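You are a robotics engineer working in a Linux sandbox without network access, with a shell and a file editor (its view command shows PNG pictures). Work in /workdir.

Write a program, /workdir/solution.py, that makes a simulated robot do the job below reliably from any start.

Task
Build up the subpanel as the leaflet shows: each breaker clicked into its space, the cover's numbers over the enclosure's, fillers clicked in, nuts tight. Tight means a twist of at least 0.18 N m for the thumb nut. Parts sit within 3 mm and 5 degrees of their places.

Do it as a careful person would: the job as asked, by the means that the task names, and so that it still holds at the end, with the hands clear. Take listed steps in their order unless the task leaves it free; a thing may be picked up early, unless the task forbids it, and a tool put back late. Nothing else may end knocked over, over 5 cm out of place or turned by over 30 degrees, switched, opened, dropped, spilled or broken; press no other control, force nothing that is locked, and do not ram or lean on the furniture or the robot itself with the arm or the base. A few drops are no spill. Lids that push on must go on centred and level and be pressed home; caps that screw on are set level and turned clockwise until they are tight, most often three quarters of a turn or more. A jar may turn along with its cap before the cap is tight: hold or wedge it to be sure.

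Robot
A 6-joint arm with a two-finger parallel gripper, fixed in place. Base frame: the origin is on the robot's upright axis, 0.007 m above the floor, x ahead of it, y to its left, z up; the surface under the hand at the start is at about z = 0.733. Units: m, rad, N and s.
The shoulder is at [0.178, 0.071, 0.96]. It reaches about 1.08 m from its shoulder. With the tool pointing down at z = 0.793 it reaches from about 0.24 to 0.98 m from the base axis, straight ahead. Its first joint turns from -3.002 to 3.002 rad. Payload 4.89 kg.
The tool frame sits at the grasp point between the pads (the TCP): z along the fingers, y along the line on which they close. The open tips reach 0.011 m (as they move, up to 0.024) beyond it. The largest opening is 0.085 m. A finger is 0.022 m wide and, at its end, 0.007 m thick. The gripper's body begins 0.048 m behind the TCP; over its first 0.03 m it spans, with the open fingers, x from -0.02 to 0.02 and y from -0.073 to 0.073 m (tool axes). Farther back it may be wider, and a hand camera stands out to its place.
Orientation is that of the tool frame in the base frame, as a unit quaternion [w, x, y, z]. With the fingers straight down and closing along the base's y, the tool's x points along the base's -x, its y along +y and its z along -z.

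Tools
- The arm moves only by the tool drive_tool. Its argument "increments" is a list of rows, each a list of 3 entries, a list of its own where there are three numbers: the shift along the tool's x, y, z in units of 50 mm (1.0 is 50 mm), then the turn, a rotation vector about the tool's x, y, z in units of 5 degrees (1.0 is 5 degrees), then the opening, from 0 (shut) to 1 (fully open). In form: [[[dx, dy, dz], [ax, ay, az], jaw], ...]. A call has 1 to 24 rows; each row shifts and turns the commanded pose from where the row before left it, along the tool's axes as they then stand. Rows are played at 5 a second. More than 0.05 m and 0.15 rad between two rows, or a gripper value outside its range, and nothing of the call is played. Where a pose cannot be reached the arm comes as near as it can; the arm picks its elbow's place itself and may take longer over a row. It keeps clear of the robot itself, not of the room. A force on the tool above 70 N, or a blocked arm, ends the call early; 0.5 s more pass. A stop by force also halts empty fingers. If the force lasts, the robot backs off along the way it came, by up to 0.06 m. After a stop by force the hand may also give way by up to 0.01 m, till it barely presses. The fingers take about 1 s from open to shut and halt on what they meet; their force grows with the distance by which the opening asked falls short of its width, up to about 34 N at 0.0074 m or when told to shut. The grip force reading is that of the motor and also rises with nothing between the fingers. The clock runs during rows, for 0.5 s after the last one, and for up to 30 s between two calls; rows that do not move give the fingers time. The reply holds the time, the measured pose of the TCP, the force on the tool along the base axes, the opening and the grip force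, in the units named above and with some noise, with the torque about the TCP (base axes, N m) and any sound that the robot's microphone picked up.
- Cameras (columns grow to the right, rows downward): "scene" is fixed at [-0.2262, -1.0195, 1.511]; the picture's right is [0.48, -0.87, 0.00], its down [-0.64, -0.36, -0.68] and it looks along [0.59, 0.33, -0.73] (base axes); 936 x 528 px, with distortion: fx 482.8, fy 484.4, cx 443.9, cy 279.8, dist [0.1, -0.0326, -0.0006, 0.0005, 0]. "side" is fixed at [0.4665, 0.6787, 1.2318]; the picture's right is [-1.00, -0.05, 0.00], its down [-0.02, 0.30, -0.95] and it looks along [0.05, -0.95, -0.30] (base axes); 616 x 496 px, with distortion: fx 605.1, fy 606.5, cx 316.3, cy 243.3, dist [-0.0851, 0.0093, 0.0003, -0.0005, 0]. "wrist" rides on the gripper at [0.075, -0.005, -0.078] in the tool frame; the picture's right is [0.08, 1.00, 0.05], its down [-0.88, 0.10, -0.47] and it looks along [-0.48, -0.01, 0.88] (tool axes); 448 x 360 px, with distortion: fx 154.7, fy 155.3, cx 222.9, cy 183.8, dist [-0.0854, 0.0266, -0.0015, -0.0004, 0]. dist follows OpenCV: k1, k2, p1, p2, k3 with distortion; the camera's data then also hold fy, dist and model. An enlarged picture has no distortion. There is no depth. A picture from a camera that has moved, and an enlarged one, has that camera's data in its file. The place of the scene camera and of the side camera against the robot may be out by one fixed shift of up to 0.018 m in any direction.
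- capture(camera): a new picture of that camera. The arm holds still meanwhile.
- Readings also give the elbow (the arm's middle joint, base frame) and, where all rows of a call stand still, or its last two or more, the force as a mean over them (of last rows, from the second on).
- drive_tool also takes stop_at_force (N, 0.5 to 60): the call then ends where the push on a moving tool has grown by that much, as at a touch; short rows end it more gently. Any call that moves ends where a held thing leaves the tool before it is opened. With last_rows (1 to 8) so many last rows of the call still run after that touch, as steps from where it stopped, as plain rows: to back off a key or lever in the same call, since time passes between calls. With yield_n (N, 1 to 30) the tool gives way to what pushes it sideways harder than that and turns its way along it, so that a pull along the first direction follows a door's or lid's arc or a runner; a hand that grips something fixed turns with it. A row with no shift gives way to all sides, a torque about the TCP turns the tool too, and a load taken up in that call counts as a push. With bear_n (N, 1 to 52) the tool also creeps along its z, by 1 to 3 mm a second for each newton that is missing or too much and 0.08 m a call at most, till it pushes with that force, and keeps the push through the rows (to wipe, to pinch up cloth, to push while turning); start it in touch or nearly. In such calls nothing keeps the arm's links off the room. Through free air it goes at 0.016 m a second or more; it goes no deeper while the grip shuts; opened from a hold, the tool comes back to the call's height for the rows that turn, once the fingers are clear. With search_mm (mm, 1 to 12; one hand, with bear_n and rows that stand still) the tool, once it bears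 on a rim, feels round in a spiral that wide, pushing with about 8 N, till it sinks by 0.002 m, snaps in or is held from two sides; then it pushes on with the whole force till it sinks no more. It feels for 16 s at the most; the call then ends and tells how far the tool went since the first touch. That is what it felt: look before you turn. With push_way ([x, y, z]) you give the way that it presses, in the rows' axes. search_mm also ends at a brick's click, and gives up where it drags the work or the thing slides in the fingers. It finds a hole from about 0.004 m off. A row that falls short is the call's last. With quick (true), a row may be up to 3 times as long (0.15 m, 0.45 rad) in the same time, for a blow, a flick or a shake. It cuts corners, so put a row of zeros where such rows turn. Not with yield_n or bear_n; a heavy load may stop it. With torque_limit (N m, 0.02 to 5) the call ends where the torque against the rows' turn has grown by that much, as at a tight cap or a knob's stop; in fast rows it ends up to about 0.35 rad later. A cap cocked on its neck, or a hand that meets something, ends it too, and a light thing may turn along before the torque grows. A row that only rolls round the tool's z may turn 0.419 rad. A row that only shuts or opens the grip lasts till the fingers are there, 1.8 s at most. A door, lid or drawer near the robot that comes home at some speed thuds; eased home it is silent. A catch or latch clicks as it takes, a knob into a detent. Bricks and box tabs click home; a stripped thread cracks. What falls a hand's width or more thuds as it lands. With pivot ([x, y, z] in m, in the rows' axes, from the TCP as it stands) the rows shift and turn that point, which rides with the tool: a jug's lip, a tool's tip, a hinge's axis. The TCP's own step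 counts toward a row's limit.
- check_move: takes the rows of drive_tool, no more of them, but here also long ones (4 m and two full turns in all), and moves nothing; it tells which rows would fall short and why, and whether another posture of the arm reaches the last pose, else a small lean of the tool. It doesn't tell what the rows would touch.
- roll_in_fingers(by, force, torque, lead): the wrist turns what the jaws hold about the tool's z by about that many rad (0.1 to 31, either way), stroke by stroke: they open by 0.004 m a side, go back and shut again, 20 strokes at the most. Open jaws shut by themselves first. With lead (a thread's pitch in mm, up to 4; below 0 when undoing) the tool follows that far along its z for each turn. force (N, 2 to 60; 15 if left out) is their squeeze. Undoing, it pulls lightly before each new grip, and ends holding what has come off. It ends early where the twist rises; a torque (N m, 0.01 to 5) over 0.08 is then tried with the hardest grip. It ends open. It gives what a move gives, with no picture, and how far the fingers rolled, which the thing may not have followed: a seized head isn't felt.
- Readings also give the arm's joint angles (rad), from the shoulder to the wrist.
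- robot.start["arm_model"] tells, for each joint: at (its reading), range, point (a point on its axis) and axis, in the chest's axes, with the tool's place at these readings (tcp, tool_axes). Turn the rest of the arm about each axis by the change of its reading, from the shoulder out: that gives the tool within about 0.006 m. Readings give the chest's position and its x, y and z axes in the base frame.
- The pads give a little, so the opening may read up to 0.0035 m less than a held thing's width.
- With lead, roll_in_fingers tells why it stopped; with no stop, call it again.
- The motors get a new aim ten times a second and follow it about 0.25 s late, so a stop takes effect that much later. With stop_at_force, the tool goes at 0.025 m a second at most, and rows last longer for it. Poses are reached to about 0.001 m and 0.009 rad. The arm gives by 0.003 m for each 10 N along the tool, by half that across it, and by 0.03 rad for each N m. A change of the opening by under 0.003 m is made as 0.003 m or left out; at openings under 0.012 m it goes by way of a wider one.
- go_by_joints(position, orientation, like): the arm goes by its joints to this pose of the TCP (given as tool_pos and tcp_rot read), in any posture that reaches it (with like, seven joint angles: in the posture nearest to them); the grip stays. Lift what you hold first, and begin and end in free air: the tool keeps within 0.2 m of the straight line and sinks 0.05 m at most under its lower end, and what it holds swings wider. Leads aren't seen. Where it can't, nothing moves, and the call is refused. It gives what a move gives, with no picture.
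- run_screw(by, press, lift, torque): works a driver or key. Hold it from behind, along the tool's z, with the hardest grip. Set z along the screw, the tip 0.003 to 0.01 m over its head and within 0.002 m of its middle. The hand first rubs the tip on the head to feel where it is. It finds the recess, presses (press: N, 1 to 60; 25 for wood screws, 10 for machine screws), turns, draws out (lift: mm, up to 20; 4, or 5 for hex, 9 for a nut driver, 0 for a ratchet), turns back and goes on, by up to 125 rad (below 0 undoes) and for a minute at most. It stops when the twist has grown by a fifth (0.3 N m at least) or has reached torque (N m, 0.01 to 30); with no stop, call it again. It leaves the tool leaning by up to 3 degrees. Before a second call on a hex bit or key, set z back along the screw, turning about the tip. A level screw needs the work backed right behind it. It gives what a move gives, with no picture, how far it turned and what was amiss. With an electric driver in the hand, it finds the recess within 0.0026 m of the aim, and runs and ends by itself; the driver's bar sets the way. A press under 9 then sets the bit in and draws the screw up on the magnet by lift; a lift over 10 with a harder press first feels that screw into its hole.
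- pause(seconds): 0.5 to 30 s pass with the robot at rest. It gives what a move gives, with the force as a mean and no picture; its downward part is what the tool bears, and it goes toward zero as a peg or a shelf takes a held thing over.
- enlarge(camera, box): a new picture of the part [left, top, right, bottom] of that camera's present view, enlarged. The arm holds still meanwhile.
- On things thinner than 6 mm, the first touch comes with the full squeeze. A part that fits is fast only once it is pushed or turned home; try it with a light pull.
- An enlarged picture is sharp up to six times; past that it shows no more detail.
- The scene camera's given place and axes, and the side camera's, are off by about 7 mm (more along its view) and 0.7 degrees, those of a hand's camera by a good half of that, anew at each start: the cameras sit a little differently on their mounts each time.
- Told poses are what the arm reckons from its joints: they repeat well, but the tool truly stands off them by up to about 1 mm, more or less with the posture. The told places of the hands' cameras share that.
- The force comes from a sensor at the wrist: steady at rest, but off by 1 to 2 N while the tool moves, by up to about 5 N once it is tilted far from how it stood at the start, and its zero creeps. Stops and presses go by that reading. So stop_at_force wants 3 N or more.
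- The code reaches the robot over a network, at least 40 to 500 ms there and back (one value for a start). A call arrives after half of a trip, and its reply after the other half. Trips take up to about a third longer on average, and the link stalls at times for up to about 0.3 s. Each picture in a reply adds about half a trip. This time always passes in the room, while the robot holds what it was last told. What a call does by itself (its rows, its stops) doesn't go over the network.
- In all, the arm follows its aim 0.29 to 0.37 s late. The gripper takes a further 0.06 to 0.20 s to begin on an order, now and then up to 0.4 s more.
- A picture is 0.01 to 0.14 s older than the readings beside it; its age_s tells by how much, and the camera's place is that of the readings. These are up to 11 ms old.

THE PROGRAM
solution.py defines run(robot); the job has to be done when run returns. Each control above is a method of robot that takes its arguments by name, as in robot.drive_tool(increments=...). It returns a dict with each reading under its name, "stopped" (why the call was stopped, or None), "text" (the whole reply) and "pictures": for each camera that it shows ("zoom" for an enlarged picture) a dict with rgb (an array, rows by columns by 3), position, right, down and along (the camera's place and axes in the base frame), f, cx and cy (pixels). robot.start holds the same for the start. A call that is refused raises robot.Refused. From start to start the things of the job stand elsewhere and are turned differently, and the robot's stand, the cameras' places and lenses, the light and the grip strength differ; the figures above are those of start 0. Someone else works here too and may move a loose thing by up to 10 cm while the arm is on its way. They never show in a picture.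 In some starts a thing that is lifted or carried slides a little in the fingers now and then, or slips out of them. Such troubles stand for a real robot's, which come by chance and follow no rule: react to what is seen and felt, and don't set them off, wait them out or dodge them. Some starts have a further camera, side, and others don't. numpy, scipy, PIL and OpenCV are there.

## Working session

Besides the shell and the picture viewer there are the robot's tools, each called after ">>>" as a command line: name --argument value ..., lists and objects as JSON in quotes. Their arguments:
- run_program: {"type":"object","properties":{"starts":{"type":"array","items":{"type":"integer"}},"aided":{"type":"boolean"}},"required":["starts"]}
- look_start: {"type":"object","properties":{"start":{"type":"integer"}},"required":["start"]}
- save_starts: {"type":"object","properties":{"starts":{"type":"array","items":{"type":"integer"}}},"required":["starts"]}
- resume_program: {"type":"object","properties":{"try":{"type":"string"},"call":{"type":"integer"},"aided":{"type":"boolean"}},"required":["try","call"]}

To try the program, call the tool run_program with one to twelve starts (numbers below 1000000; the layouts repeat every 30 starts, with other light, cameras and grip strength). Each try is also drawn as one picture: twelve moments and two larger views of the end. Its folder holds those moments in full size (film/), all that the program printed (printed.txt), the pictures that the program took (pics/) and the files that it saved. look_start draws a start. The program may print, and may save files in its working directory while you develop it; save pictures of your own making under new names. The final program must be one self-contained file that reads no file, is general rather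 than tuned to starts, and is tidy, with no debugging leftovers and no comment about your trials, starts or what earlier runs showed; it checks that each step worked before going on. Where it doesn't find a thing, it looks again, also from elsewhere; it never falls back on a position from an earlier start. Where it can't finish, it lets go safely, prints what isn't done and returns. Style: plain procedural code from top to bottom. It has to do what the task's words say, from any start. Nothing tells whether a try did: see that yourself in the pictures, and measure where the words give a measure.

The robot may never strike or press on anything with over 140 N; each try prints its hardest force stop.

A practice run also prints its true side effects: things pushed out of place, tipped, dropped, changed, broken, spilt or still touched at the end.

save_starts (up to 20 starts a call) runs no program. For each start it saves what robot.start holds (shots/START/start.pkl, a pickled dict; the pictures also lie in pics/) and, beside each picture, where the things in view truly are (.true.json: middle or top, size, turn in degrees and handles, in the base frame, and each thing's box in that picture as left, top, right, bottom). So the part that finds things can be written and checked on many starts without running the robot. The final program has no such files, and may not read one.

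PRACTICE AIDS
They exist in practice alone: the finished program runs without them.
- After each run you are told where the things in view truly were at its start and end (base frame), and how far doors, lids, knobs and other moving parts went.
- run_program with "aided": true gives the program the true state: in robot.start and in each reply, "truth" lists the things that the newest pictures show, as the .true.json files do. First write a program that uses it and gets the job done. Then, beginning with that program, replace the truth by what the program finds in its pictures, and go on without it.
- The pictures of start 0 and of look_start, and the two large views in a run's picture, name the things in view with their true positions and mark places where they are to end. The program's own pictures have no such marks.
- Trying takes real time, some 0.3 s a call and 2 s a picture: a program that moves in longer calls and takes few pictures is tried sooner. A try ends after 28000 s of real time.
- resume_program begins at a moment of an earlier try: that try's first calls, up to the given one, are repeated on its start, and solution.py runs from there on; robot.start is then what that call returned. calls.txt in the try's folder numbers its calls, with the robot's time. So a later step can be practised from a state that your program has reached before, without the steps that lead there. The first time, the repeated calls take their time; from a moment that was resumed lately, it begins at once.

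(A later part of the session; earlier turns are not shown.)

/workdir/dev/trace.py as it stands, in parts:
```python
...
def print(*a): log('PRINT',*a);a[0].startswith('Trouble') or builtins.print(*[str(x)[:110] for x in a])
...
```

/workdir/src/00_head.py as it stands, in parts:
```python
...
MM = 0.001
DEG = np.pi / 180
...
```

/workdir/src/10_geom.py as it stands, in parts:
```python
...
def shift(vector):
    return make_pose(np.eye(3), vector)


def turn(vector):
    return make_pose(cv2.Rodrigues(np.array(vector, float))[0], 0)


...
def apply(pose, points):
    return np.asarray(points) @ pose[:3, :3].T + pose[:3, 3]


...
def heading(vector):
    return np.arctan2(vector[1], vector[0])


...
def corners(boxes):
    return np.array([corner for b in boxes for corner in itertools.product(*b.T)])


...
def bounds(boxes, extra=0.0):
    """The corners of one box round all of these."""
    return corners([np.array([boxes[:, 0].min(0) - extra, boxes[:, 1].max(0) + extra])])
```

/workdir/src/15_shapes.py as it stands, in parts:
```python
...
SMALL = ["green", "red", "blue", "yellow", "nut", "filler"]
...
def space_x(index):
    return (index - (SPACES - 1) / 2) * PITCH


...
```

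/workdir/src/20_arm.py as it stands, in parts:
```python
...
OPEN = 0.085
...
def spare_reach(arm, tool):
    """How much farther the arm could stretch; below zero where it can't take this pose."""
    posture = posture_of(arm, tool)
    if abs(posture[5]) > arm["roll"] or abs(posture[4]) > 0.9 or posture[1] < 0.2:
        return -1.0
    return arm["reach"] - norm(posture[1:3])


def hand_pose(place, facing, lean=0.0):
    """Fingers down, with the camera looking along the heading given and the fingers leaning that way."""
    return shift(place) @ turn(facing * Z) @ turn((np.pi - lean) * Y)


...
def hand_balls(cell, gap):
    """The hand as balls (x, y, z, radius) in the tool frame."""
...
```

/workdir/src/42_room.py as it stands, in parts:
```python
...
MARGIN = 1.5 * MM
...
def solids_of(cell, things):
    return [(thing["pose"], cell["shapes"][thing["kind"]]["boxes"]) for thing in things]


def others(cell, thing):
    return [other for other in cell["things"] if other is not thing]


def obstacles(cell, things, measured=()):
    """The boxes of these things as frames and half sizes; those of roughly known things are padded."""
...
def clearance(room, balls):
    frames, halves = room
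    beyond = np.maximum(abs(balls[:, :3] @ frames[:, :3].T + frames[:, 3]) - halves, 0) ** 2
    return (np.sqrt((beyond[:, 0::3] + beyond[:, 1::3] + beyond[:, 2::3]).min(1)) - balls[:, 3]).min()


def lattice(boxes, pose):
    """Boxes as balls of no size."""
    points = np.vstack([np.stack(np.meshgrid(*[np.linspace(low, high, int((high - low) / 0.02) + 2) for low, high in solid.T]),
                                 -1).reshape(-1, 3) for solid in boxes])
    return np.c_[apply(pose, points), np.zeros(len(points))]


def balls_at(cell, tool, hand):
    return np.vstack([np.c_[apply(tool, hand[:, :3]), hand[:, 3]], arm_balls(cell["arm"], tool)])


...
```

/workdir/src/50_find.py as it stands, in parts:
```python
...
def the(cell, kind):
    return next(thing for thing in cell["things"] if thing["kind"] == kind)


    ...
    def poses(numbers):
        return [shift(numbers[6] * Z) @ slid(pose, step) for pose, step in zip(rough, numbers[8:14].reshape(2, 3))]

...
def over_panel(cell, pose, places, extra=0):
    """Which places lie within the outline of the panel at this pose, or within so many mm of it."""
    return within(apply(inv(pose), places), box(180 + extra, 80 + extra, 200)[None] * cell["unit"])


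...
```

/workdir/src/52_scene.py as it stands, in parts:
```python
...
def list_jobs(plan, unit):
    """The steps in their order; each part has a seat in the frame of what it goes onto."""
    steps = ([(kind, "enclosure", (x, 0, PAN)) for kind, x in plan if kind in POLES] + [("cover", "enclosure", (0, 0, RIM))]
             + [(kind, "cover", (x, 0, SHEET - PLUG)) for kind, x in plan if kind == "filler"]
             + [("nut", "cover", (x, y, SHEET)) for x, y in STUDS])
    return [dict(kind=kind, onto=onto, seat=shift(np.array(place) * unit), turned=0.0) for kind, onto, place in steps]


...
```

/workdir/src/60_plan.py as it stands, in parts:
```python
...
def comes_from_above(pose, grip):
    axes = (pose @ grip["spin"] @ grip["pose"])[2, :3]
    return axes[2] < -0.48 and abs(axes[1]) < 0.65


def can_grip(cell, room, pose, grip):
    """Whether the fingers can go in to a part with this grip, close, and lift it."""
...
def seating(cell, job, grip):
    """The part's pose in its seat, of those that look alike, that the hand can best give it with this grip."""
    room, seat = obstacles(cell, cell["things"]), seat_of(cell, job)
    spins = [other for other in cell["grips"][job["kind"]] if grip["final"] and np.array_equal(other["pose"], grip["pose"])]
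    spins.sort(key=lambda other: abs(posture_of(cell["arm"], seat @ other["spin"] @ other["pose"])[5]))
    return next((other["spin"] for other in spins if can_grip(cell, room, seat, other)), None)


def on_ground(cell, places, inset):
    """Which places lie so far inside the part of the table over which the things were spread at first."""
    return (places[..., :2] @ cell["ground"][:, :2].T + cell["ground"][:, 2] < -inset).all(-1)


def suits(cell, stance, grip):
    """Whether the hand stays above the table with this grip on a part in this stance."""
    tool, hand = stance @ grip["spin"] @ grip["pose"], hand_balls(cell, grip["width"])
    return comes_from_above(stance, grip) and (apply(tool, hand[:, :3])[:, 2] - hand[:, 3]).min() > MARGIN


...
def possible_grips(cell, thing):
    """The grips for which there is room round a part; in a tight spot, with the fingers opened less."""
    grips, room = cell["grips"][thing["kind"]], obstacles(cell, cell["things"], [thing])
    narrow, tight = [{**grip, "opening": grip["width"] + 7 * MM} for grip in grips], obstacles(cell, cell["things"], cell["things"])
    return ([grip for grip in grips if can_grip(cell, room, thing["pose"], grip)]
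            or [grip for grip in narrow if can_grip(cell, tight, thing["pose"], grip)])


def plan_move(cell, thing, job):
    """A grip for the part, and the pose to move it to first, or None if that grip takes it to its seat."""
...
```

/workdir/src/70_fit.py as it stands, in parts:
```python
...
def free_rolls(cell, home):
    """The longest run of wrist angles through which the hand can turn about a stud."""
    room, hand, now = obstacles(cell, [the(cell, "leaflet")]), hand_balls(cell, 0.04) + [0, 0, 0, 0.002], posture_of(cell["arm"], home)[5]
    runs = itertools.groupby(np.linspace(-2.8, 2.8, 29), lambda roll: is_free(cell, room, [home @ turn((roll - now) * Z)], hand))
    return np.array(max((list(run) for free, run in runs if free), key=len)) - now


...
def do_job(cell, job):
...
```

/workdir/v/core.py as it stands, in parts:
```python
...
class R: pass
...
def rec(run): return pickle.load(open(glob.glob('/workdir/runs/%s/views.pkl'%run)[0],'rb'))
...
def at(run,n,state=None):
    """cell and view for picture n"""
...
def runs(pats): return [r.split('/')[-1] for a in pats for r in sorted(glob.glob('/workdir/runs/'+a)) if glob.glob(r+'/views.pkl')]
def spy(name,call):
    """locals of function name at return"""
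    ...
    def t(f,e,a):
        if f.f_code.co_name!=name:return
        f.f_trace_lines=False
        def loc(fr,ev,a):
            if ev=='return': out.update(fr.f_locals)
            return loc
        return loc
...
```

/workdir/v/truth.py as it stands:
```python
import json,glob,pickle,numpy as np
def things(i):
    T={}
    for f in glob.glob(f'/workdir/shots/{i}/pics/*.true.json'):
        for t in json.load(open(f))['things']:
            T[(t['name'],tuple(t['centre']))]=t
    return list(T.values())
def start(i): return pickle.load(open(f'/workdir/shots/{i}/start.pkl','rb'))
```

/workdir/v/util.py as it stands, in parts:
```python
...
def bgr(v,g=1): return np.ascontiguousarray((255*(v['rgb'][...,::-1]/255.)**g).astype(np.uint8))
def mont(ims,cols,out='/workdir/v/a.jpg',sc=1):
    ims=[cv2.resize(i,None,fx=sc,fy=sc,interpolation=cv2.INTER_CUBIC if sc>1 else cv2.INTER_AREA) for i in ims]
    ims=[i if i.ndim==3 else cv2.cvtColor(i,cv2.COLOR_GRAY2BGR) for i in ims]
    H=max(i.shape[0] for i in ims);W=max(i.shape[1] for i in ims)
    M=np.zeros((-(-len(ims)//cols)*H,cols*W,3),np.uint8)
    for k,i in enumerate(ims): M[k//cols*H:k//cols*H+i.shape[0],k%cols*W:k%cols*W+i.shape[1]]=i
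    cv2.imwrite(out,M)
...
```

```bash
cd /workdir/v; export OMP_NUM_THREADS=1; cat > ng.py <<'E'
from core import *
import core,time
ims=[]
for run,n in (('019_start21',24),('019_start25',24)):
    cell,v=at(run,23,n);t=the(cell,'green');job=cell['jobs'][0]
    print(run,t['pose'][:3].round(3),norm((t['pose'][:3,3]-cell['arm']['base'])[:2]),cell['unit'])
    G=cell['grips']['green'];room=obstacles(cell,cell['things'],[t])
    for g in G:
        tool=t['pose']@g['spin']@g['pose']
        if comes_from_above(t['pose'],g):
            b=balls_at(cell,tool,hand_balls(cell,g['opening']));b2=balls_at(cell,tool,hand_balls(cell,g['width']+2.1*MARGIN))
            print('w%.0f'%(g['width']*1e3),g['pose'][:3,2],'reach %.0f'%(1e3*spare_reach(cell['arm'],shift(.03*Z)@tool)),'table %.1f'%(1e3*((b2[:,2]-b2[:,3]).min()-cell['table'])),'self %.1f %.1f'%tuple(1e3*clearance(obstacles(cell,[t],[t]),x) for x in(b,b2)),'oth %.1f'%(1e3*clearance(obstacles(cell,others(cell,t)),b)),can_grip(cell,room,t['pose'],g),[int(suits(cell,s,g)) for s in cell['stances']['green']])
    print([s[2,:3] for s in cell['stances']['green']])
    ims+= [bgr(v,.8),cv2.resize(rec(run)['start']['pictures']['scene']['rgb'][...,::-1],(640,360))]
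mont(ims,2,sc=.9)
E
python3 ng.py
```

```text
019_start21 [[ 0.    0.42  0.91  0.91]
 [-0.    0.91 -0.42 -0.12]
 [-1.   -0.    0.    0.78]] 0.8570235231658626 0.0010702219011533224
w77 [0.5  0.   0.87] reach -1000 table 3.0 self 4.0 1.6 oth -26.8 False [0, 0, 0, 0, 1, 0, 0, 1]
w77 [0.5  0.   0.87] reach 187 table -23.5 self 4.0 1.6 oth -26.8 False [0, 0, 0, 0, 0, 0, 0, 1]
w77 [0.71 0.   0.71] reach -1000 table 15.0 self 4.0 1.6 oth -13.1 False [0, 0, 0, 0, 1, 0, 0, 1]
w77 [0.71 0.   0.71] reach 179 table 12.2 self 4.0 1.6 oth -20.2 False [0, 0, 0, 0, 1, 0, 0, 1]
w77 [0.87 0.   0.5 ] reach -1000 table 16.5 self 4.0 1.6 oth -2.3 False [0, 0, 0, 0, 1, 0, 0, 0]
w77 [0.87 0.   0.5 ] reach 147 table 16.5 self 4.0 1.6 oth -18.2 False [0, 0, 0, 0, 1, 0, 0, 0]
w77 [0.97 0.   0.26] reach -1000 table 18.6 self 4.0 1.6 oth 18.7 False [0, 0, 0, 0, 1, 0, 0, 0]
w77 [0.97 0.   0.26] reach 96 table 18.6 self 4.0 1.6 oth 9.8 True [0, 0, 0, 0, 1, 0, 0, 0]
w77 [ 1.  0. -0.] reach -1000 table 21.3 self 4.0 1.6 oth 30.8 False [0, 0, 0, 0, 1, 0, 0, 0]
w77 [ 1.  0. -0.] reach 34 table 21.3 self 4.0 1.6 oth 22.9 True [0, 0, 0, 0, 1, 0, 0, 0]
w77 [ 0.97  0.   -0.26] reach -1000 table 18.6 self 4.0 1.6 oth 1.3 False [0, 0, 0, 0, 1, 0, 0, 0]
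w77 [ 0.97  0.   -0.26] reach -34 table 18.6 self 4.0 1.6 oth 39.4 False [0, 0, 0, 0, 1, 0, 0, 0]
w77 [ 0.87  0.   -0.5 ] reach -1000 table 16.5 self 4.0 1.6 oth -25.0 False [1, 0, 0, 0, 1, 0, 0, 0]
w77 [ 0.87  0.   -0.5 ] reach -102 table 16.5 self 4.0 1.6 oth 21.1 False [0, 0, 0, 0, 1, 0, 0, 0]
w77 [ 0.71  0.   -0.71] reach -1000 table 12.2 self 4.0 1.6 oth -39.8 False [1, 0, 0, 0, 1, 0, 0, 0]
w77 [ 0.71  0.   -0.71] reach -166 table 15.0 self 4.0 1.6 oth -39.8 False [1, 0, 0, 0, 1, 0, 0, 0]
w77 [ 0.5   0.   -0.87] reach -1000 table -23.5 self 3.9 1.6 oth -62.0 False [1, 0, 0, 0, 0, 0, 0, 0]
w77 [ 0.5   0.   -0.87] reach -223 table 14.4 self 3.9 1.6 oth -62.0 False [1, 0, 0, 0, 1, 0, 0, 0]
w77 [0.5  0.   0.87] reach -1000 table 6.2 self 4.0 1.6 oth -22.7 False [0, 0, 0, 0, 1, 0, 0, 1]
w77 [0.5  0.   0.87] reach 193 table -20.3 self 4.0 1.6 oth -23.6 False [0, 0, 0, 0, 0, 0, 0, 1]
w77 [0.71 0.   0.71] reach -1000 table 19.6 self 4.0 1.6 oth -9.0 False [0, 0, 0, 0, 1, 0, 0, 1]
w77 [0.71 0.   0.71] reach 184 table 16.8 self 4.0 1.6 oth -19.2 False [0, 0, 0, 0, 1, 0, 0, 1]
w77 [0.87 0.   0.5 ] reach -1000 table 22.0 self 4.0 1.6 oth 4.1 False [0, 0, 0, 0, 1, 0, 0, 0]
w77 [0.87 0.   0.5 ] reach 150 table 22.0 self 4.0 1.6 oth -12.9 False [0, 0, 0, 0, 1, 0, 0, 0]
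w77 [0.97 0.   0.26] reach -1000 table 24.8 self 4.0 1.6 oth 19.4 False [0, 0, 0, 0, 1, 0, 0, 0]
w77 [0.97 0.   0.26] reach 97 table 24.8 self 4.0 1.6 oth 15.0 True [0, 0, 0, 0, 1, 0, 0, 0]
w77 [ 1.  0. -0.] reach -1000 table 27.7 self 4.0 1.6 oth 31.4 False [0, 0, 0, 0, 1, 0, 0, 0]
w77 [ 1.  0. -0.] reach 33 table 27.7 self 4.0 1.6 oth 29.2 True [0, 0, 0, 0, 1, 0, 0, 0]
w77 [ 0.97  0.   -0.26] reach -1000 table 24.8 self 4.0 1.6 oth 3.0 False [0, 0, 0, 0, 1, 0, 0, 0]
w77 [ 0.97  0.   -0.26] reach -37 table 24.8 self 4.0 1.6 oth 41.0 False [0, 0, 0, 0, 1, 0, 0, 0]
w77 [ 0.87  0.   -0.5 ] reach -1000 table 22.0 self 4.0 1.6 oth -25.0 False [1, 0, 0, 0, 1, 0, 0, 0]
w77 [ 0.87  0.   -0.5 ] reach -106 table 22.0 self 4.0 1.6 oth 21.3 False [0, 0, 0, 0, 1, 0, 0, 0]
w77 [ 0.71  0.   -0.71] reach -1000 table 16.8 self 4.0 1.6 oth -41.4 False [1, 0, 0, 0, 1, 0, 0, 0]
w77 [ 0.71  0.   -0.71] reach -171 table 19.6 self 4.0 1.6 oth -41.4 False [1, 0, 0, 0, 1, 0, 0, 0]
w77 [ 0.5   0.   -0.87] reach -1000 table -20.3 self 4.0 1.6 oth -62.0 False [1, 0, 0, 0, 0, 0, 0, 0]
w77 [ 0.5   0.   -0.87] reach -229 table 17.6 self 4.0 1.6 oth -62.0 False [1, 0, 0, 0, 1, 0, 0, 0]
w43 [ 1.  0. -0.] reach -1000 table 27.0 self 4.0 1.6 oth 11.0 False [0, 0, 0, 0, 1, 0, 0, 0]
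w43 [ 1.  0. -0.] reach -4 table 27.0 self 4.0 1.6 oth 33.2 False [0, 0, 0, 0, 1, 0, 0, 0]
w43 [ 0.97  0.   -0.26] reach -1000 table 24.2 self 4.7 1.6 oth -25.0 False [0, 0, 0, 0, 1, 0, 0, 0]
w43 [ 0.97  0.   -0.26] reach -76 table 24.2 self 4.7 1.6 oth 22.4 False [0, 0, 0, 0, 1, 0, 0, 0]
w43 [ 0.87  0.   -0.5 ] reach -1000 table 21.5 self 5.2 1.6 oth -25.0 False [1, 0, 0, 0, 1, 0, 0, 0]
w43 [ 0.87  0.   -0.5 ] reach -146 table 21.5 self 5.2 1.6 oth -9.5 False [1, 0, 0, 0, 1, 0, 0, 0]
w43 [ 0.71  0.   -0.71] reach -1000 table 19.1 self 5.5 1.6 oth -62.0 False [1, 0, 0, 0, 1, 0, 0, 0]
w43 [ 0.71  0.   -0.71] reach -210 table 19.1 self 5.5 1.6 oth -62.0 False [1, 0, 0, 0, 1, 0, 0, 0]
w43 [ 0.5   0.   -0.87] reach -1000 table -16.2 self 5.6 1.6 oth -48.0 False [1, 0, 0, 0, 0, 0, 0, 0]
w43 [ 0.5   0.   -0.87] reach -267 table 17.3 self 5.6 1.6 oth -48.0 False [1, 0, 0, 0, 1, 0, 0, 0]
w70 [1. 0. 0.] reach 23 table 27.5 self 4.4 1.6 oth 8.4 True [0, 0, 0, 0, 1, 0, 0, 0]
w70 [1. 0. 0.] reach 23 table 27.5 self 4.4 1.6 oth 8.4 True [0, 0, 0, 0, 1, 0, 0, 0]
w70 [0.97 0.26 0.  ] reach 41 table 24.6 self 0.0 0.0 oth 3.8 False [0, 0, 0, 0, 1, 0, 0, 0]
w70 [0.97 0.26 0.  ] reach 41 table 24.6 self 0.0 0.0 oth 3.8 False [0, 0, 0, 0, 1, 0, 0, 0]
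w70 [0.87 0.5  0.  ] reach 55 table 21.9 self 0.0 0.0 oth -2.5 False [0, 0, 0, 1, 1, 0, 0, 0]
w70 [0.87 0.5  0.  ] reach 55 table 21.9 self 0.0 0.0 oth -2.5 False [0, 0, 0, 0, 1, 0, 0, 0]
w70 [0.71 0.71 0.  ] reach 63 table 18.5 self 0.0 0.0 oth -4.9 False [0, 0, 0, 1, 1, 0, 0, 0]
w70 [0.71 0.71 0.  ] reach 63 table 19.4 self 0.0 0.0 oth -4.9 False [0, 0, 0, 1, 1, 0, 0, 0]
w70 [0.5  0.87 0.  ] reach -1000 table -19.1 self 0.0 0.0 oth -25.0 False [0, 0, 0, 1, 0, 0, 0, 0]
w70 [0.5  0.87 0.  ] reach -1000 table 17.5 self 0.0 0.0 oth -6.3 False [0, 0, 0, 1, 1, 0, 0, 0]
w70 [ 0.5  -0.87  0.  ] reach -1000 table 17.5 self 7.7 1.6 oth 6.0 False [0, 0, 1, 0, 1, 0, 0, 0]
w70 [ 0.5  -0.87  0.  ] reach -1000 table -19.1 self 7.7 1.6 oth 6.0 False [0, 0, 1, 0, 0, 0, 0, 0]
w70 [ 0.71 -0.71  0.  ] reach -46 table 19.4 self 7.7 1.6 oth 14.6 False [0, 0, 1, 0, 1, 0, 0, 0]
w70 [ 0.71 -0.71  0.  ] reach -46 table 18.5 self 7.7 1.6 oth 14.6 False [0, 0, 1, 0, 1, 0, 0, 0]
w70 [ 0.87 -0.5   0.  ] reach -21 table 21.9 self 7.7 1.6 oth 15.6 False [0, 0, 1, 0, 1, 0, 0, 0]
w70 [ 0.87 -0.5   0.  ] reach -21 table 21.9 self 7.7 1.6 oth 15.6 False [0, 0, 1, 0, 1, 0, 0, 0]
w70 [ 0.97 -0.26  0.  ] reach 2 table 24.6 self 6.2 1.6 oth 10.0 False [0, 0, 0, 0, 1, 0, 0, 0]
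w70 [ 0.97 -0.26  0.  ] reach 2 table 24.6 self 6.2 1.6 oth 10.0 False [0, 0, 0, 0, 1, 0, 0, 0]
w70 [1. 0. 0.] reach 20 table 27.5 self 7.7 1.6 oth 9.3 True [0, 0, 0, 0, 1, 0, 0, 0]
w70 [1. 0. 0.] reach 20 table 27.5 self 7.7 1.6 oth 9.3 True [0, 0, 0, 0, 1, 0, 0, 0]
w70 [0.97 0.26 0.  ] reach 39 table 24.6 self 7.7 1.6 oth 5.0 True [0, 0, 0, 0, 1, 0, 0, 0]
w70 [0.97 0.26 0.  ] reach 39 table 24.6 self 7.7 1.6 oth 5.0 True [0, 0, 0, 0, 1, 0, 0, 0]
w70 [0.87 0.5  0.  ] reach 53 table 21.9 self 3.4 1.6 oth -2.4 False [0, 0, 0, 1, 1, 0, 0, 0]
w70 [0.87 0.5  0.  ] reach 53 table 21.9 self 3.4 1.6 oth -2.4 False [0, 0, 0, 0, 1, 0, 0, 0]
w70 [0.71 0.71 0.  ] reach 62 table 18.5 self 0.0 -1.2 oth -7.1 False [0, 0, 0, 1, 1, 0, 0, 0]
w70 [0.71 0.71 0.  ] reach 62 table 19.4 self 0.0 -1.2 oth -7.1 False [0, 0, 0, 1, 1, 0, 0, 0]
w70 [0.5  0.87 0.  ] reach -1000 table -19.1 self -2.8 -2.8 oth -25.0 False [0, 0, 0, 1, 0, 0, 0, 0]
w70 [0.5  0.87 0.  ] reach -1000 table 17.5 self -2.8 -2.8 oth -7.9 False [0, 0, 0, 1, 1, 0, 0, 0]
w70 [ 0.5  -0.87  0.  ] reach -1000 table 17.5 self 7.7 1.6 oth 3.3 False [0, 0, 1, 0, 1, 0, 0, 0]
w70 [ 0.5  -0.87  0.  ] reach -1000 table -19.1 self 7.7 1.6 oth 3.2 False [0, 0, 1, 0, 0, 0, 0, 0]
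w70 [ 0.71 -0.71  0.  ] reach -51 table 19.4 self 7.7 1.6 oth 11.8 False [0, 0, 1, 0, 1, 0, 0, 0]
w70 [ 0.71 -0.71  0.  ] reach -51 table 18.5 self 7.7 1.6 oth 6.3 False [0, 0, 1, 0, 1, 0, 0, 0]
w70 [ 0.87 -0.5   0.  ] reach -26 table 21.9 self 7.7 1.6 oth 20.0 False [0, 0, 1, 0, 1, 0, 0, 0]
w70 [ 0.87 -0.5   0.  ] reach -26 table 21.9 self 7.7 1.6 oth 20.0 False [0, 0, 1, 0, 1, 0, 0, 0]
w70 [ 0.97 -0.26  0.  ] reach -2 table 24.6 self 7.7 1.6 oth 15.4 False [0, 0, 0, 0, 1, 0, 0, 0]
w70 [ 0.97 -0.26  0.  ] reach -2 table 24.6 self 7.7 1.6 oth 15.4 False [0, 0, 0, 0, 1, 0, 0, 0]
[array([0., 0., 1.]), array([1., 0., 0.]), array([0., 1., 0.]), array([ 0., -1.,  0.]), array([-1.,  0.,  0.]), array([ 0.  ,  0.75, -0.66]), array([ 0.  , -0.75, -0.66]), array([ 0.  , -0.31, -0.95])]
019_start25 [[-0.    0.92 -0.4   0.86]
 [-0.   -0.4  -0.92  0.02]
 [-1.   -0.    0.    0.76]] 0.8056425294196893 0.0010562000828639262
w76 [0.5  0.   0.87] reach 1 table 14.1 self 4.5 1.6 oth -4.4 False [0, 0, 0, 0, 1, 0, 0, 1]
w76 [0.5  0.   0.87] reach 1 table -20.0 self 4.5 1.6 oth -25.0 False [0, 0, 0, 0, 0, 0, 0, 1]
w76 [0.71 0.   0.71] reach 36 table 14.7 self 4.5 1.6 oth 6.6 False [0, 0, 0, 0, 1, 0, 0, 1]
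w76 [0.71 0.   0.71] reach 36 table 13.7 self 4.5 1.6 oth -14.9 False [0, 0, 0, 0, 1, 0, 0, 1]
w76 [0.87 0.   0.5 ] reach 68 table 16.2 self 4.5 1.6 oth 6.3 True [0, 0, 0, 0, 1, 0, 0, 0]
w76 [0.87 0.   0.5 ] reach 68 table 16.2 self 4.5 1.6 oth 6.3 True [0, 0, 0, 0, 1, 0, 0, 0]
w76 [0.97 0.   0.26] reach 98 table 18.3 self 4.5 1.6 oth 6.5 True [0, 0, 0, 0, 1, 0, 0, 0]
w76 [0.97 0.   0.26] reach 98 table 18.3 self 4.5 1.6 oth 6.5 True [0, 0, 0, 0, 1, 0, 0, 0]
w76 [ 1.  0. -0.] reach 126 table 21.0 self 4.5 1.6 oth 6.3 True [0, 0, 0, 0, 1, 0, 0, 0]
w76 [ 1.  0. -0.] reach 126 table 21.0 self 4.5 1.6 oth 6.3 True [0, 0, 0, 0, 1, 0, 0, 0]
w76 [ 0.97  0.   -0.26] reach 150 table 18.3 self 4.5 1.6 oth 5.6 True [0, 0, 0, 0, 1, 0, 0, 0]
w76 [ 0.97  0.   -0.26] reach 150 table 18.3 self 4.5 1.6 oth 5.6 True [0, 0, 0, 0, 1, 0, 0, 0]
w76 [ 0.87  0.   -0.5 ] reach 169 table 16.2 self 4.5 1.6 oth -4.6 False [1, 0, 0, 0, 1, 0, 0, 0]
w76 [ 0.87  0.   -0.5 ] reach 169 table 16.2 self 4.5 1.6 oth 5.1 True [0, 0, 0, 0, 1, 0, 0, 0]
w76 [ 0.71  0.   -0.71] reach 181 table 13.7 self 4.5 1.6 oth -13.0 False [1, 0, 0, 0, 1, 0, 0, 0]
w76 [ 0.71  0.   -0.71] reach 181 table 14.7 self 4.5 1.6 oth 5.2 True [1, 0, 0, 0, 1, 0, 0, 0]
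w76 [ 0.5   0.   -0.87] reach -1000 table -20.0 self 4.5 1.6 oth -11.9 False [1, 0, 0, 0, 0, 0, 0, 0]
w76 [ 0.5   0.   -0.87] reach -1000 table 14.1 self 4.5 1.6 oth -9.6 False [1, 0, 0, 0, 1, 0, 0, 0]
w76 [0.5  0.   0.87] reach -3 table 17.2 self 4.5 1.6 oth -1.3 False [0, 0, 0, 0, 1, 0, 0, 1]
w76 [0.5  0.   0.87] reach -3 table -16.9 self 4.5 1.6 oth -25.0 False [0, 0, 0, 0, 0, 0, 0, 1]
w76 [0.71 0.   0.71] reach 33 table 19.2 self 4.5 1.6 oth 8.6 False [0, 0, 0, 0, 1, 0, 0, 1]
w76 [0.71 0.   0.71] reach 33 table 18.1 self 4.5 1.6 oth -10.4 False [0, 0, 0, 0, 1, 0, 0, 1]
w76 [0.87 0.   0.5 ] reach 66 table 21.7 self 4.5 1.6 oth 7.9 True [0, 0, 0, 0, 1, 0, 0, 0]
w76 [0.87 0.   0.5 ] reach 66 table 21.7 self 4.5 1.6 oth 7.9 True [0, 0, 0, 0, 1, 0, 0, 0]
w76 [0.97 0.   0.26] reach 96 table 24.4 self 4.5 1.6 oth 6.7 True [0, 0, 0, 0, 1, 0, 0, 0]
w76 [0.97 0.   0.26] reach 96 table 24.4 self 4.5 1.6 oth 6.7 True [0, 0, 0, 0, 1, 0, 0, 0]
w76 [ 1.  0. -0.] reach 125 table 27.3 self 4.5 1.6 oth 6.3 True [0, 0, 0, 0, 1, 0, 0, 0]
w76 [ 1.  0. -0.] reach 125 table 27.3 self 4.5 1.6 oth 6.3 True [0, 0, 0, 0, 1, 0, 0, 0]
w76 [ 0.97  0.   -0.26] reach 150 table 24.4 self 4.5 1.6 oth 6.6 True [0, 0, 0, 0, 1, 0, 0, 0]
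w76 [ 0.97  0.   -0.26] reach 150 table 24.4 self 4.5 1.6 oth 6.6 True [0, 0, 0, 0, 1, 0, 0, 0]
w76 [ 0.87  0.   -0.5 ] reach 169 table 21.7 self 4.5 1.6 oth -5.0 False [1, 0, 0, 0, 1, 0, 0, 0]
w76 [ 0.87  0.   -0.5 ] reach 169 table 21.7 self 4.5 1.6 oth 6.4 True [0, 0, 0, 0, 1, 0, 0, 0]
w76 [ 0.71  0.   -0.71] reach 182 table 18.1 self 4.5 1.6 oth -17.4 False [1, 0, 0, 0, 1, 0, 0, 0]
w76 [ 0.71  0.   -0.71] reach 182 table 19.2 self 4.5 1.6 oth 5.8 True [1, 0, 0, 0, 1, 0, 0, 0]
w76 [ 0.5   0.   -0.87] reach -1000 table -16.9 self 4.5 1.6 oth -17.3 False [1, 0, 0, 0, 0, 0, 0, 0]
w76 [ 0.5   0.   -0.87] reach -1000 table 17.2 self 4.5 1.6 oth -15.0 False [1, 0, 0, 0, 1, 0, 0, 0]
w42 [ 1.  0. -0.] reach 138 table 26.7 self 3.8 1.6 oth 0.5 False [0, 0, 0, 0, 1, 0, 0, 0]
w42 [ 1.  0. -0.] reach 138 table 26.7 self 3.8 1.6 oth 0.5 False [0, 0, 0, 0, 1, 0, 0, 0]
w42 [ 0.97  0.   -0.26] reach 160 table 23.8 self 4.5 1.6 oth 0.0 False [0, 0, 0, 0, 1, 0, 0, 0]
w42 [ 0.97  0.   -0.26] reach 160 table 23.8 self 4.5 1.6 oth 0.0 False [0, 0, 0, 0, 1, 0, 0, 0]
w42 [ 0.87  0.   -0.5 ] reach 177 table 21.1 self 5.0 1.6 oth -6.6 False [1, 0, 0, 0, 1, 0, 0, 0]
w42 [ 0.87  0.   -0.5 ] reach 177 table 21.1 self 5.0 1.6 oth 0.0 False [1, 0, 0, 0, 1, 0, 0, 0]
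w42 [ 0.71  0.   -0.71] reach 188 table 18.7 self 5.4 1.6 oth -9.4 False [1, 0, 0, 0, 1, 0, 0, 0]
w42 [ 0.71  0.   -0.71] reach 188 table 18.7 self 5.4 1.6 oth -2.2 False [1, 0, 0, 0, 1, 0, 0, 0]
w42 [ 0.5   0.   -0.87] reach -1000 table -12.9 self 5.5 1.6 oth -21.6 False [1, 0, 0, 0, 0, 0, 0, 0]
w42 [ 0.5   0.   -0.87] reach -1000 table 16.9 self 5.5 1.6 oth -7.8 False [1, 0, 0, 0, 1, 0, 0, 0]
w69 [1. 0. 0.] reach 117 table 27.1 self 4.2 1.6 oth 18.8 True [0, 0, 0, 0, 1, 0, 0, 0]
w69 [1. 0. 0.] reach 117 table 27.1 self 4.2 1.6 oth 18.8 True [0, 0, 0, 0, 1, 0, 0, 0]
w69 [0.97 0.26 0.  ] reach 180 table 24.3 self 0.0 0.0 oth 18.7 False [0, 0, 0, 0, 1, 0, 0, 0]
w69 [0.97 0.26 0.  ] reach 180 table 24.3 self 0.0 0.0 oth 18.7 False [0, 0, 0, 0, 1, 0, 0, 0]
w69 [0.87 0.5  0.  ] reach 230 table 21.5 self 0.0 0.0 oth 18.8 False [0, 0, 0, 1, 1, 0, 0, 0]
w69 [0.87 0.5  0.  ] reach 230 table 21.5 self 0.0 0.0 oth 18.8 False [0, 0, 0, 0, 1, 0, 0, 0]
w69 [0.71 0.71 0.  ] reach 260 table 19.1 self 0.0 0.0 oth -0.3 False [0, 0, 0, 1, 1, 0, 0, 0]
w69 [0.71 0.71 0.  ] reach 260 table 19.1 self 0.0 0.0 oth 16.3 False [0, 0, 0, 1, 1, 0, 0, 0]
w69 [0.5  0.87 0.  ] reach 264 table -15.7 self 0.0 0.0 oth -20.7 False [0, 0, 0, 1, 0, 0, 0, 0]
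w69 [0.5  0.87 0.  ] reach 264 table 7.8 self 0.0 0.0 oth -20.7 False [0, 0, 0, 1, 1, 0, 0, 0]
w69 [ 0.5  -0.87  0.  ] reach -141 table 17.1 self 8.0 1.6 oth -6.2 False [0, 0, 1, 0, 1, 0, 0, 0]
w69 [ 0.5  -0.87  0.  ] reach -1000 table -15.7 self 8.0 1.6 oth -25.0 False [0, 0, 1, 0, 0, 0, 0, 0]
w69 [ 0.71 -0.71  0.  ] reach -83 table 19.1 self 8.0 1.6 oth 21.0 False [0, 0, 1, 0, 1, 0, 0, 0]
w69 [ 0.71 -0.71  0.  ] reach -1000 table 19.1 self 8.0 1.6 oth -8.8 False [0, 0, 1, 0, 1, 0, 0, 0]
w69 [ 0.87 -0.5   0.  ] reach -19 table 21.5 self 8.0 1.6 oth 20.0 False [0, 0, 1, 0, 1, 0, 0, 0]
w69 [ 0.87 -0.5   0.  ] reach -19 table 21.5 self 8.0 1.6 oth 20.0 False [0, 0, 1, 0, 1, 0, 0, 0]
w69 [ 0.97 -0.26  0.  ] reach 49 table 24.3 self 6.0 1.6 oth 19.3 True [0, 0, 0, 0, 1, 0, 0, 0]
w69 [ 0.97 -0.26  0.  ] reach 49 table 24.3 self 6.0 1.6 oth 19.3 True [0, 0, 0, 0, 1, 0, 0, 0]
w69 [1. 0. 0.] reach 108 table 27.1 self 8.0 1.6 oth 20.1 True [0, 0, 0, 0, 1, 0, 0, 0]
w69 [1. 0. 0.] reach 108 table 27.1 self 8.0 1.6 oth 20.1 True [0, 0, 0, 0, 1, 0, 0, 0]
w69 [0.97 0.26 0.  ] reach 170 table 24.3 self 8.0 1.6 oth 19.5 True [0, 0, 0, 0, 1, 0, 0, 0]
w69 [0.97 0.26 0.  ] reach 170 table 24.3 self 8.0 1.6 oth 19.5 True [0, 0, 0, 0, 1, 0, 0, 0]
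w69 [0.87 0.5  0.  ] reach 220 table 21.5 self 2.9 1.6 oth 18.8 True [0, 0, 0, 1, 1, 0, 0, 0]
w69 [0.87 0.5  0.  ] reach 220 table 21.5 self 2.9 1.6 oth 18.8 True [0, 0, 0, 0, 1, 0, 0, 0]
w69 [0.71 0.71 0.  ] reach 251 table 19.1 self 0.0 -0.7 oth -5.9 False [0, 0, 0, 1, 1, 0, 0, 0]
w69 [0.71 0.71 0.  ] reach 251 table 19.1 self 0.0 -0.7 oth 18.5 False [0, 0, 0, 1, 1, 0, 0, 0]
w69 [0.5  0.87 0.  ] reach 255 table -15.7 self -1.8 -1.8 oth -20.7 False [0, 0, 0, 1, 0, 0, 0, 0]
w69 [0.5  0.87 0.  ] reach 255 table 7.8 self -1.8 -1.8 oth -20.7 False [0, 0, 0, 1, 1, 0, 0, 0]
w69 [ 0.5  -0.87  0.  ] reach -151 table 17.1 self 8.0 1.6 oth -12.4 False [0, 0, 1, 0, 1, 0, 0, 0]
w69 [ 0.5  -0.87  0.  ] reach -1000 table -15.7 self 8.0 1.6 oth -17.4 False [0, 0, 1, 0, 0, 0, 0, 0]
w69 [ 0.71 -0.71  0.  ] reach -93 table 19.1 self 8.0 1.6 oth 19.5 False [0, 0, 1, 0, 1, 0, 0, 0]
w69 [ 0.71 -0.71  0.  ] reach -1000 table 19.1 self 8.0 1.6 oth -7.1 False [0, 0, 1, 0, 1, 0, 0, 0]
w69 [ 0.87 -0.5   0.  ] reach -29 table 21.5 self 8.0 1.6 oth 21.8 False [0, 0, 1, 0, 1, 0, 0, 0]
w69 [ 0.87 -0.5   0.  ] reach -29 table 21.5 self 8.0 1.6 oth 21.8 False [0, 0, 1, 0, 1, 0, 0, 0]
w69 [ 0.97 -0.26  0.  ] reach 39 table 24.3 self 8.0 1.6 oth 21.5 True [0, 0, 0, 0, 1, 0, 0, 0]
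w69 [ 0.97 -0.26  0.  ] reach 39 table 24.3 self 8.0 1.6 oth 21.5 True [0, 0, 0, 0, 1, 0, 0, 0]
[array([0., 0., 1.]), array([1., 0., 0.]), array([0., 1., 0.]), array([ 0., -1.,  0.]), array([-1.,  0.,  0.]), array([ 0.  ,  0.75, -0.66]), array([ 0.  , -0.75, -0.66]), array([ 0.  , -0.31, -0.95])]
```

View /workdir/v/a.jpg

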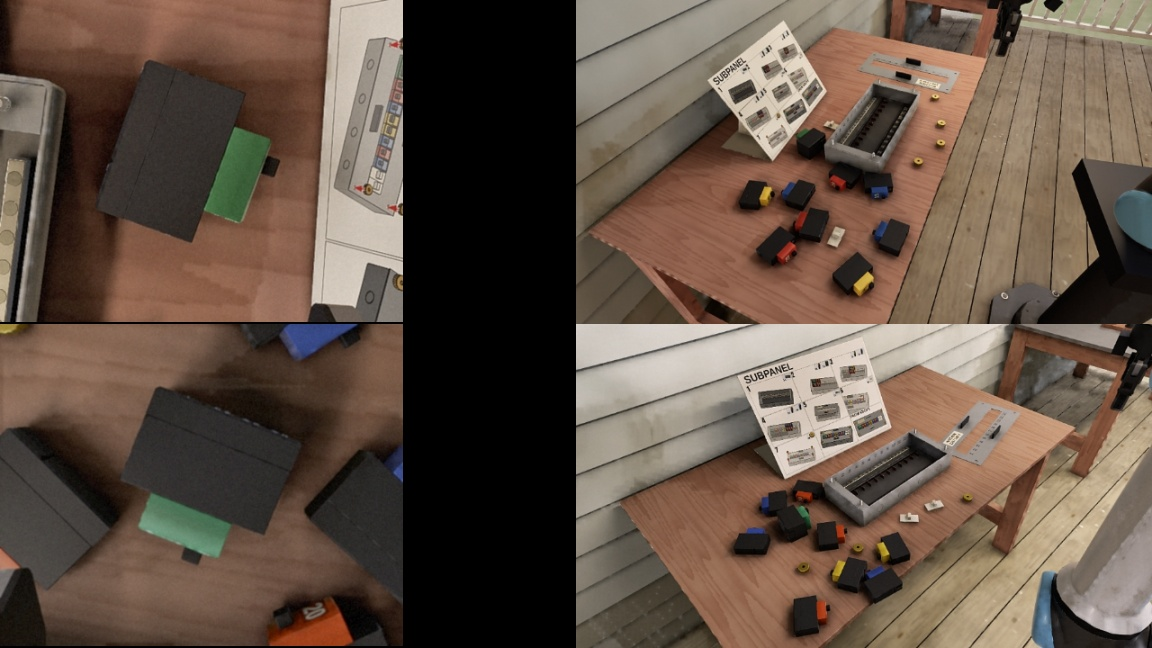

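```bash
cd /workdir/v; export OMP_NUM_THREADS=1; cat > ng.py <<'E'
from core import *
import core,time
for run,n in (('019_start21',24),('019_start25',24)):
    cell,v=at(run,23,n);t=the(cell,'green');job=cell['jobs'][0]
    l=spy('resting_place',lambda:plan_move(cell,t,job))
    print(len(l['finals']),len(l['spots']),len(l['grips']),l['ret'])
    print([ (np.round(s[:2],2).tolist()) for s in l['spots'][:10]],l['radius'])
E
python3 ng.py; cat sim.py
```

```text
10 0 10 None
[] 0.06094901981864787
10 0 32 None
[] 0.06015047880589817
from core import *
import time,collections
def solve(cell,t,job):
    seq=[]
    for k in range(7):
        plan=plan_move(cell,t,job)
        if not plan: return 'X%d'%k if possible_grips(cell,t) else 'G%d'%k
        if plan[1] is None: return str(k)
        t['pose']=slid(plan[1],g.normal(size=3)*[.001,.001,.01])
    return 'L'
g=np.random.default_rng(1)
def state(run,kind,nth=0):
    L=rec(run)['log'];n=[i for i,l in enumerate(L) if l['tag']=='locate' and l['state']['jobs'][0]['kind']==kind][nth];return at(run,n)[0]
if __name__=='__main__':
  for kind in sys.argv[2:]:
    C=[state('018_start%d'%k,kind) for k in (10,12,14,16,17,19)]
    for si in range(len(C[0]['stances'][kind])):
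        res=[];t0=time.time()
        for cell in C*int(sys.argv[1]):
            cell={**cell,'things':[dict(t) for t in cell['things']]};t=next(t for t in cell['things'] if t['kind']==kind and not t.get('fitted'))
            st=cell['stances'][kind][si];E=the(cell,'enclosure')['pose'][:3,3];room=obstacles(cell,others(cell,t));room=(room[0],room[1])
            while True:
                a=g.random();q=a*E+(1-a)*t['pose'][:3,3]+g.normal(size=3)*.06;q[2]=cell['table'];p=shift(q)@turn(g.random()*7*Z)@st
                if on_ground(cell,q,0) and clearance(room,lattice(cell['shapes'][kind]['boxes'],p))>1e-4 and abs(apply(inv(the(cell,'enclosure')['pose']),q)/[.19,.09,1]).max()>cell['unit']*1e3: break
            t['pose']=p;res.append(solve(cell,t,cell['jobs'][0]))
        print(kind,st[2,:3],dict(sorted(collections.Counter(res).items())),'t%.1f'%((time.time()-t0)/len(res)),flush=True)
```

```bash
cd /workdir/v; export OMP_NUM_THREADS=1; cat > full.py <<'E'
"""whole planner on recorded layouts, shuffled: full.py first_seed n_seeds runs..."""
from core import *
import core,time,collections
def fdrive(cell,poses,**o):
    for p in poses:
        if spare_reach(cell['arm'],p)<-2e-3: cell['short']+=1
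    cell['aim']=cell['tool']=poses[-1];h=cell['held']
    cell['reading']=dict(finger_gap=max(cell['gap'],cell.get('w',0) if cell['gap']==0 else 0),stopped=None);return cell['reading']
def fclose(cell,t,g): cell['w']=g['width'];cell['gap']=0;fdrive(cell,[t['pose']@g['spin']@g['pose']]);cell['n']+=1
def fset(cell,job,home): fdrive(cell,[home]);return home
def ftight(cell,job,home): cell['rolls'].append(np.ptp(free_rolls(cell,home)))
core.drive=fdrive;core.close_on=fclose;core.set_in=fset;core.tighten=ftight
for f in 'measure_part measure_held measure_panel measure_stud look screened'.split(): setattr(core,f,lambda *a:None)
def first(run):
    L=rec(run)['log'];n=[i for i,l in enumerate(L) if l['tag']=='locate']
    return at(run,n[0])[0] if n else None
def shuffle(cell,g):
    loose=[t for t in cell['things'] if t['kind'] in SMALL];keep=[t for t in cell['things'] if t['kind'] not in SMALL]
    mids=[apply(t['pose'],bounds(cell['shapes'][t['kind']]['boxes']).mean(0)) for t in loose]
    idx=list(g.permutation(9))+list(9+g.permutation(len(loose)-9));E=the(cell,'enclosure')['pose']
    for t,i in zip(loose,idx):
        B=cell['shapes'][t['kind']]['boxes'];st=max(cell['stances'][t['kind']],key=lambda s:s[2,:3]@t['pose'][2,:3]);room=obstacles(cell,keep)
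        for k in range(3000):
            q=mids[i]+g.normal(size=3)*(.003+k*.0002);q[2]=cell['table'];p=shift(q)@turn(g.random()*7*Z)@st
            if on_ground(cell,q,0) and clearance(room,lattice(B,p))>.008 and not over_panel(cell,E,q[None])[0] and not over_panel(cell,the(cell,'cover')['pose'],q[None])[0]: break
        t['pose']=p;keep.append(t)
    M=shift(E[:3,3]+np.r_[g.normal(size=2)*[.015,.04],0])@turn(g.normal()*.08*Z)@shift(-E[:3,3])
    for t in keep:
        if t['kind']!='camera': t['pose']=M@t['pose']
    cell['things']=keep
    feet = np.vstack([apply(pose, corners(boxes)) for pose, boxes in solids_of(cell, cell["things"])])
    cell["ground"] = ConvexHull(feet[feet[:, 2] < cell["table"] + 5 * MM, :2]).equations
def prepare(run,seed):
    cell=first(run)
    if not cell: return
    cell['jobs']=list_jobs([(k,space_x(i)) for k,i in zip('green red red blue yellow yellow blue red blue filler filler'.split(),[.5,*range(2,12)])],cell['unit'])
    cell.update(n=0,short=0,rolls=[],held=None,gap=OPEN)
    if seed: shuffle(cell,np.random.default_rng(seed))
    cell['aim']=cell['tool']=hand_pose(np.array([.5,0,1.1]),0)
    return cell
if __name__=='__main__':
  for run in runs(sys.argv[3:]):
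    o=[]
    for seed in range(int(sys.argv[1]),int(sys.argv[1])+int(sys.argv[2])):
        cell=prepare(run,seed);t0=time.time()
        if not cell: break
        try:
            while cell['jobs']: do_job(cell,cell['jobs'][0])
            o.append('%d%s/r%.0f/%.0fs'%(cell['n'],'S'*(cell['short']>0),min(cell['rolls']),time.time()-t0))
        except (RuntimeError,ValueError,TypeError) as e: o.append('[%d FAIL %s%d %s]'%(seed,cell['jobs'][0]['kind'] if cell['jobs'] else '',len(cell['jobs']),str(e)[:22]))
    print(run[9:],*o,flush=True)
E
(python3 full.py 0 1 '019*' '017_start[012]' > s1.txt &  python3 full.py 0 1 '018*' '017_start[567]' > s2.txt; wait); cat s1.txt s2.txt | paste -sd' '
```

```text
Traceback (most recent call last):
  File "/workdir/v/full.py", line 45, in <module>
    cell=prepare(run,seed);t0=time.time()
  File "/workdir/v/full.py", line 34, in prepare
    cell=first(run)
  File "/workdir/v/full.py", line 16, in first
    return at(run,n[0])[0] if n else None
           ~~^^^^^^^^^^
  File "/workdir/v/core.py", line 56, in at
    p=dict(l['picture']);p['rgb']=cv2.imdecode(p['rgb'],1);v=make_view(cell,p);v['rgb']=p['rgb'];v['tag']=l['tag'];v['truth']=l['truth'];v['n']=n
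                                                                               ~^^^^^^^
TypeError: 'NoneType' object does not support item assignment
Traceback (most recent call last):
  File "/workdir/v/full.py", line 45, in <module>
    cell=prepare(run,seed);t0=time.time()
  File "/workdir/v/full.py", line 34, in prepare
    cell=first(run)
  File "/workdir/v/full.py", line 16, in first
    return at(run,n[0])[0] if n else None
           ~~^^^^^^^^^^
  File "/workdir/v/core.py", line 56, in at
    p=dict(l['picture']);p['rgb']=cv2.imdecode(p['rgb'],1);v=make_view(cell,p);v['rgb']=p['rgb'];v['tag']=l['tag'];v['truth']=l['truth'];v['n']=n
                                                                               ~^^^^^^^
TypeError: 'NoneType' object does not support item assignment
```

>>> save_starts --starts '[30,51]'

```text
shots/30: start.pkl, pics/000_scene.true.json, pics/000_wrist.true.json, pics/000_side.true.json
shots/51: start.pkl, pics/000_scene.true.json, pics/000_wrist.true.json, pics/000_side.true.json
```

```bash
cd /workdir/v; export OMP_NUM_THREADS=1; sed -i 's/setattr(core,f,lambda \*a:None)/setattr(core,f,lambda *a:{})/' full.py; (python3 full.py 0 1 '019*' '017_start[012]' > s1.txt &  python3 full.py 0 1 '018*' '017_start[567]' > s2.txt; wait); cat s1.txt s2.txt | paste -sd' '; python3 - <<'E'
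import truth,numpy as np
for i in (21,51):
    print([(t['name'][:14],np.round(t['centre'],3).tolist(),round(t['size'][0],3)) for t in sorted(truth.things(i),key=lambda t:t['name'])][:7])
E
```

```text
20 28/r6/10s 21 [0 FAIL green16 no way to grip it was ] 22 23 24 26/r6/10s 25 [0 FAIL green16 no way to grip it was ] 26 28/r6/10s 28 28/r6/10s 29 27/r6/10s 3 26/r6/10s 4 31/r6/12s 0 [0 FAIL red9 no way to grip it was ] 1 28/r6/10s 2 29/r6/11s 10 29/r6/10s 11 28/r6/11s 12 28/r6/10s 13 [0 FAIL blue13 it would not stay upri] 14 29/r6/11s 15 28/r6/10s 16 27/r6/10s 17 30/r6/11s 18 27/r6/10s 19 30/r6/11s 8 28/r6/11s 9 26/r6/10s 5 27/r6/10s 6 [0 FAIL filler5 it was not found] 7 29/r6/11s
[('blue breaker', [0.917, 0.052, 0.762], 0.027), ('blue breaker', [0.654, 0.126, 0.762], 0.027), ('blue breaker', [0.703, -0.018, 0.762], 0.027), ('filler plate', [0.779, 0.154, 0.759], 0.027), ('filler plate', [0.9, -0.256, 0.759], 0.027), ('green breaker', [0.943, -0.14, 0.776], 0.054), ('red breaker', [0.809, -0.027, 0.762], 0.027)]
[('blue breaker', [0.917, 0.052, 0.762], 0.027), ('blue breaker', [0.654, 0.126, 0.762], 0.027), ('blue breaker', [0.703, -0.018, 0.762], 0.027), ('filler plate', [0.779, 0.154, 0.759], 0.027), ('filler plate', [0.9, -0.256, 0.759], 0.027), ('green breaker', [0.943, -0.14, 0.776], 0.054), ('red breaker', [0.809, -0.027, 0.762], 0.027)]
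```

```bash
cd /workdir/v; export OMP_NUM_THREADS=1
cat > dbg.py <<'E'
from full import *
cell=prepare(sys.argv[1],int(sys.argv[2]));N=int(sys.argv[3])
while len(cell['jobs'])>N: do_job(cell,cell['jobs'][0])
def P(p): return '%s h%.0f up%s r%.3f'%((p[:2,3]*1e3).round(),heading(p[:3,1])/DEG-90,p[2,:3],norm((p[:3,3]-cell['arm']['base'])[:2]))
job=cell['jobs'][0]
print('finals',sum(g['final'] and seating(cell,job,g) is not None for g in cell['grips'][job['kind']][:60]),'E',P(the(cell,'enclosure')['pose']),'L',P(the(cell,'leaflet')['pose']))
for t in cell['things']:
    if t['kind']==job['kind'] and not t.get('fitted'): print(P(t['pose']),len(possible_grips(cell,t)))
pd=core.put_down
def put(c,p): print(' put',P(p),'w%.0f'%(c['held']['grip']['width']*1e3),c['held']['grip']['pose'][:3,2]);pd(c,p)
core.put_down=put
im=np.full((700,1100,3),255,np.uint8);C=the(cell,'enclosure')['pose'][:3,3]
def px(p): return ((np.atleast_2d(p)[:,[1,0]]-C[[1,0]])*-900+[550,350]).astype(np.int32)
for t in cell['things']:
    for b in cell['shapes'][t['kind']]['boxes']: cv2.polylines(im,[cv2.convexHull(px(apply(t['pose'],corners([b]))))],1,(0,0,255) if t['kind']==job['kind'] and not t.get('fitted') else (0,0,0))
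cv2.circle(im,tuple(px(cell['arm']['base'])[0]),int(.92*900),(0,200,0));cv2.imwrite('a.jpg',cv2.resize(im,None,fx=.7,fy=.7,interpolation=cv2.INTER_AREA))
try: do_job(cell,job)
except Exception as e:
    import traceback;print(e,[f.name for f in traceback.extract_tb(e.__traceback__)])
E
python3 dbg.py 018_start13 0 13; python3 dbg.py 017_start0 0 9
```

```text
finals 10 E [791.  31.] h-83 up[0. 0. 1.] r0.732 L [1016.  117.] h-82 up[-0.    0.9   0.52] r0.963
[841. 388.] h-191 up[1. 0. 0.] r0.872 27
[922.  58.] h-142 up[1. 0. 0.] r0.864 21
[936. 542.] h-232 up[1. 0. 0.] r1.030 6
 put [920.  21.] h-90 up[1. 0. 0.] r0.860 w63 [-1.  0.  0.]
 put [920.  28.] h-90 up[1. 0. 0.] r0.860 w63 [-1.  0.  0.]
 put [920.  35.] h-90 up[1. 0. 0.] r0.861 w63 [-1.  0.  0.]
 put [920.  11.] h-90 up[1. 0. 0.] r0.860 w63 [-1.  0.  0.]
 put [920.  18.] h-90 up[1. 0. 0.] r0.860 w63 [-1.  0.  0.]
 put [920.  25.] h-90 up[1. 0. 0.] r0.861 w63 [-1.  0.  0.]
 put [920.  32.] h-90 up[1. 0. 0.] r0.861 w63 [-1.  0.  0.]
 put [920.   9.] h-90 up[1. 0. 0.] r0.860 w63 [-1.  0.  0.]
it would not stay upright ['<module>', 'do_job', 'fetch']
finals 10 E [ 491. -728.] h-135 up[0. 0. 1.] r0.846 L [ 598. -821.] h-128 up[0.   0.88 0.51] r0.982
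[ 555. -604.] h-131 up[1. 0. 0.] r0.780 0
no way to grip it was found ['<module>', 'do_job', 'fetch', 'approach']
```

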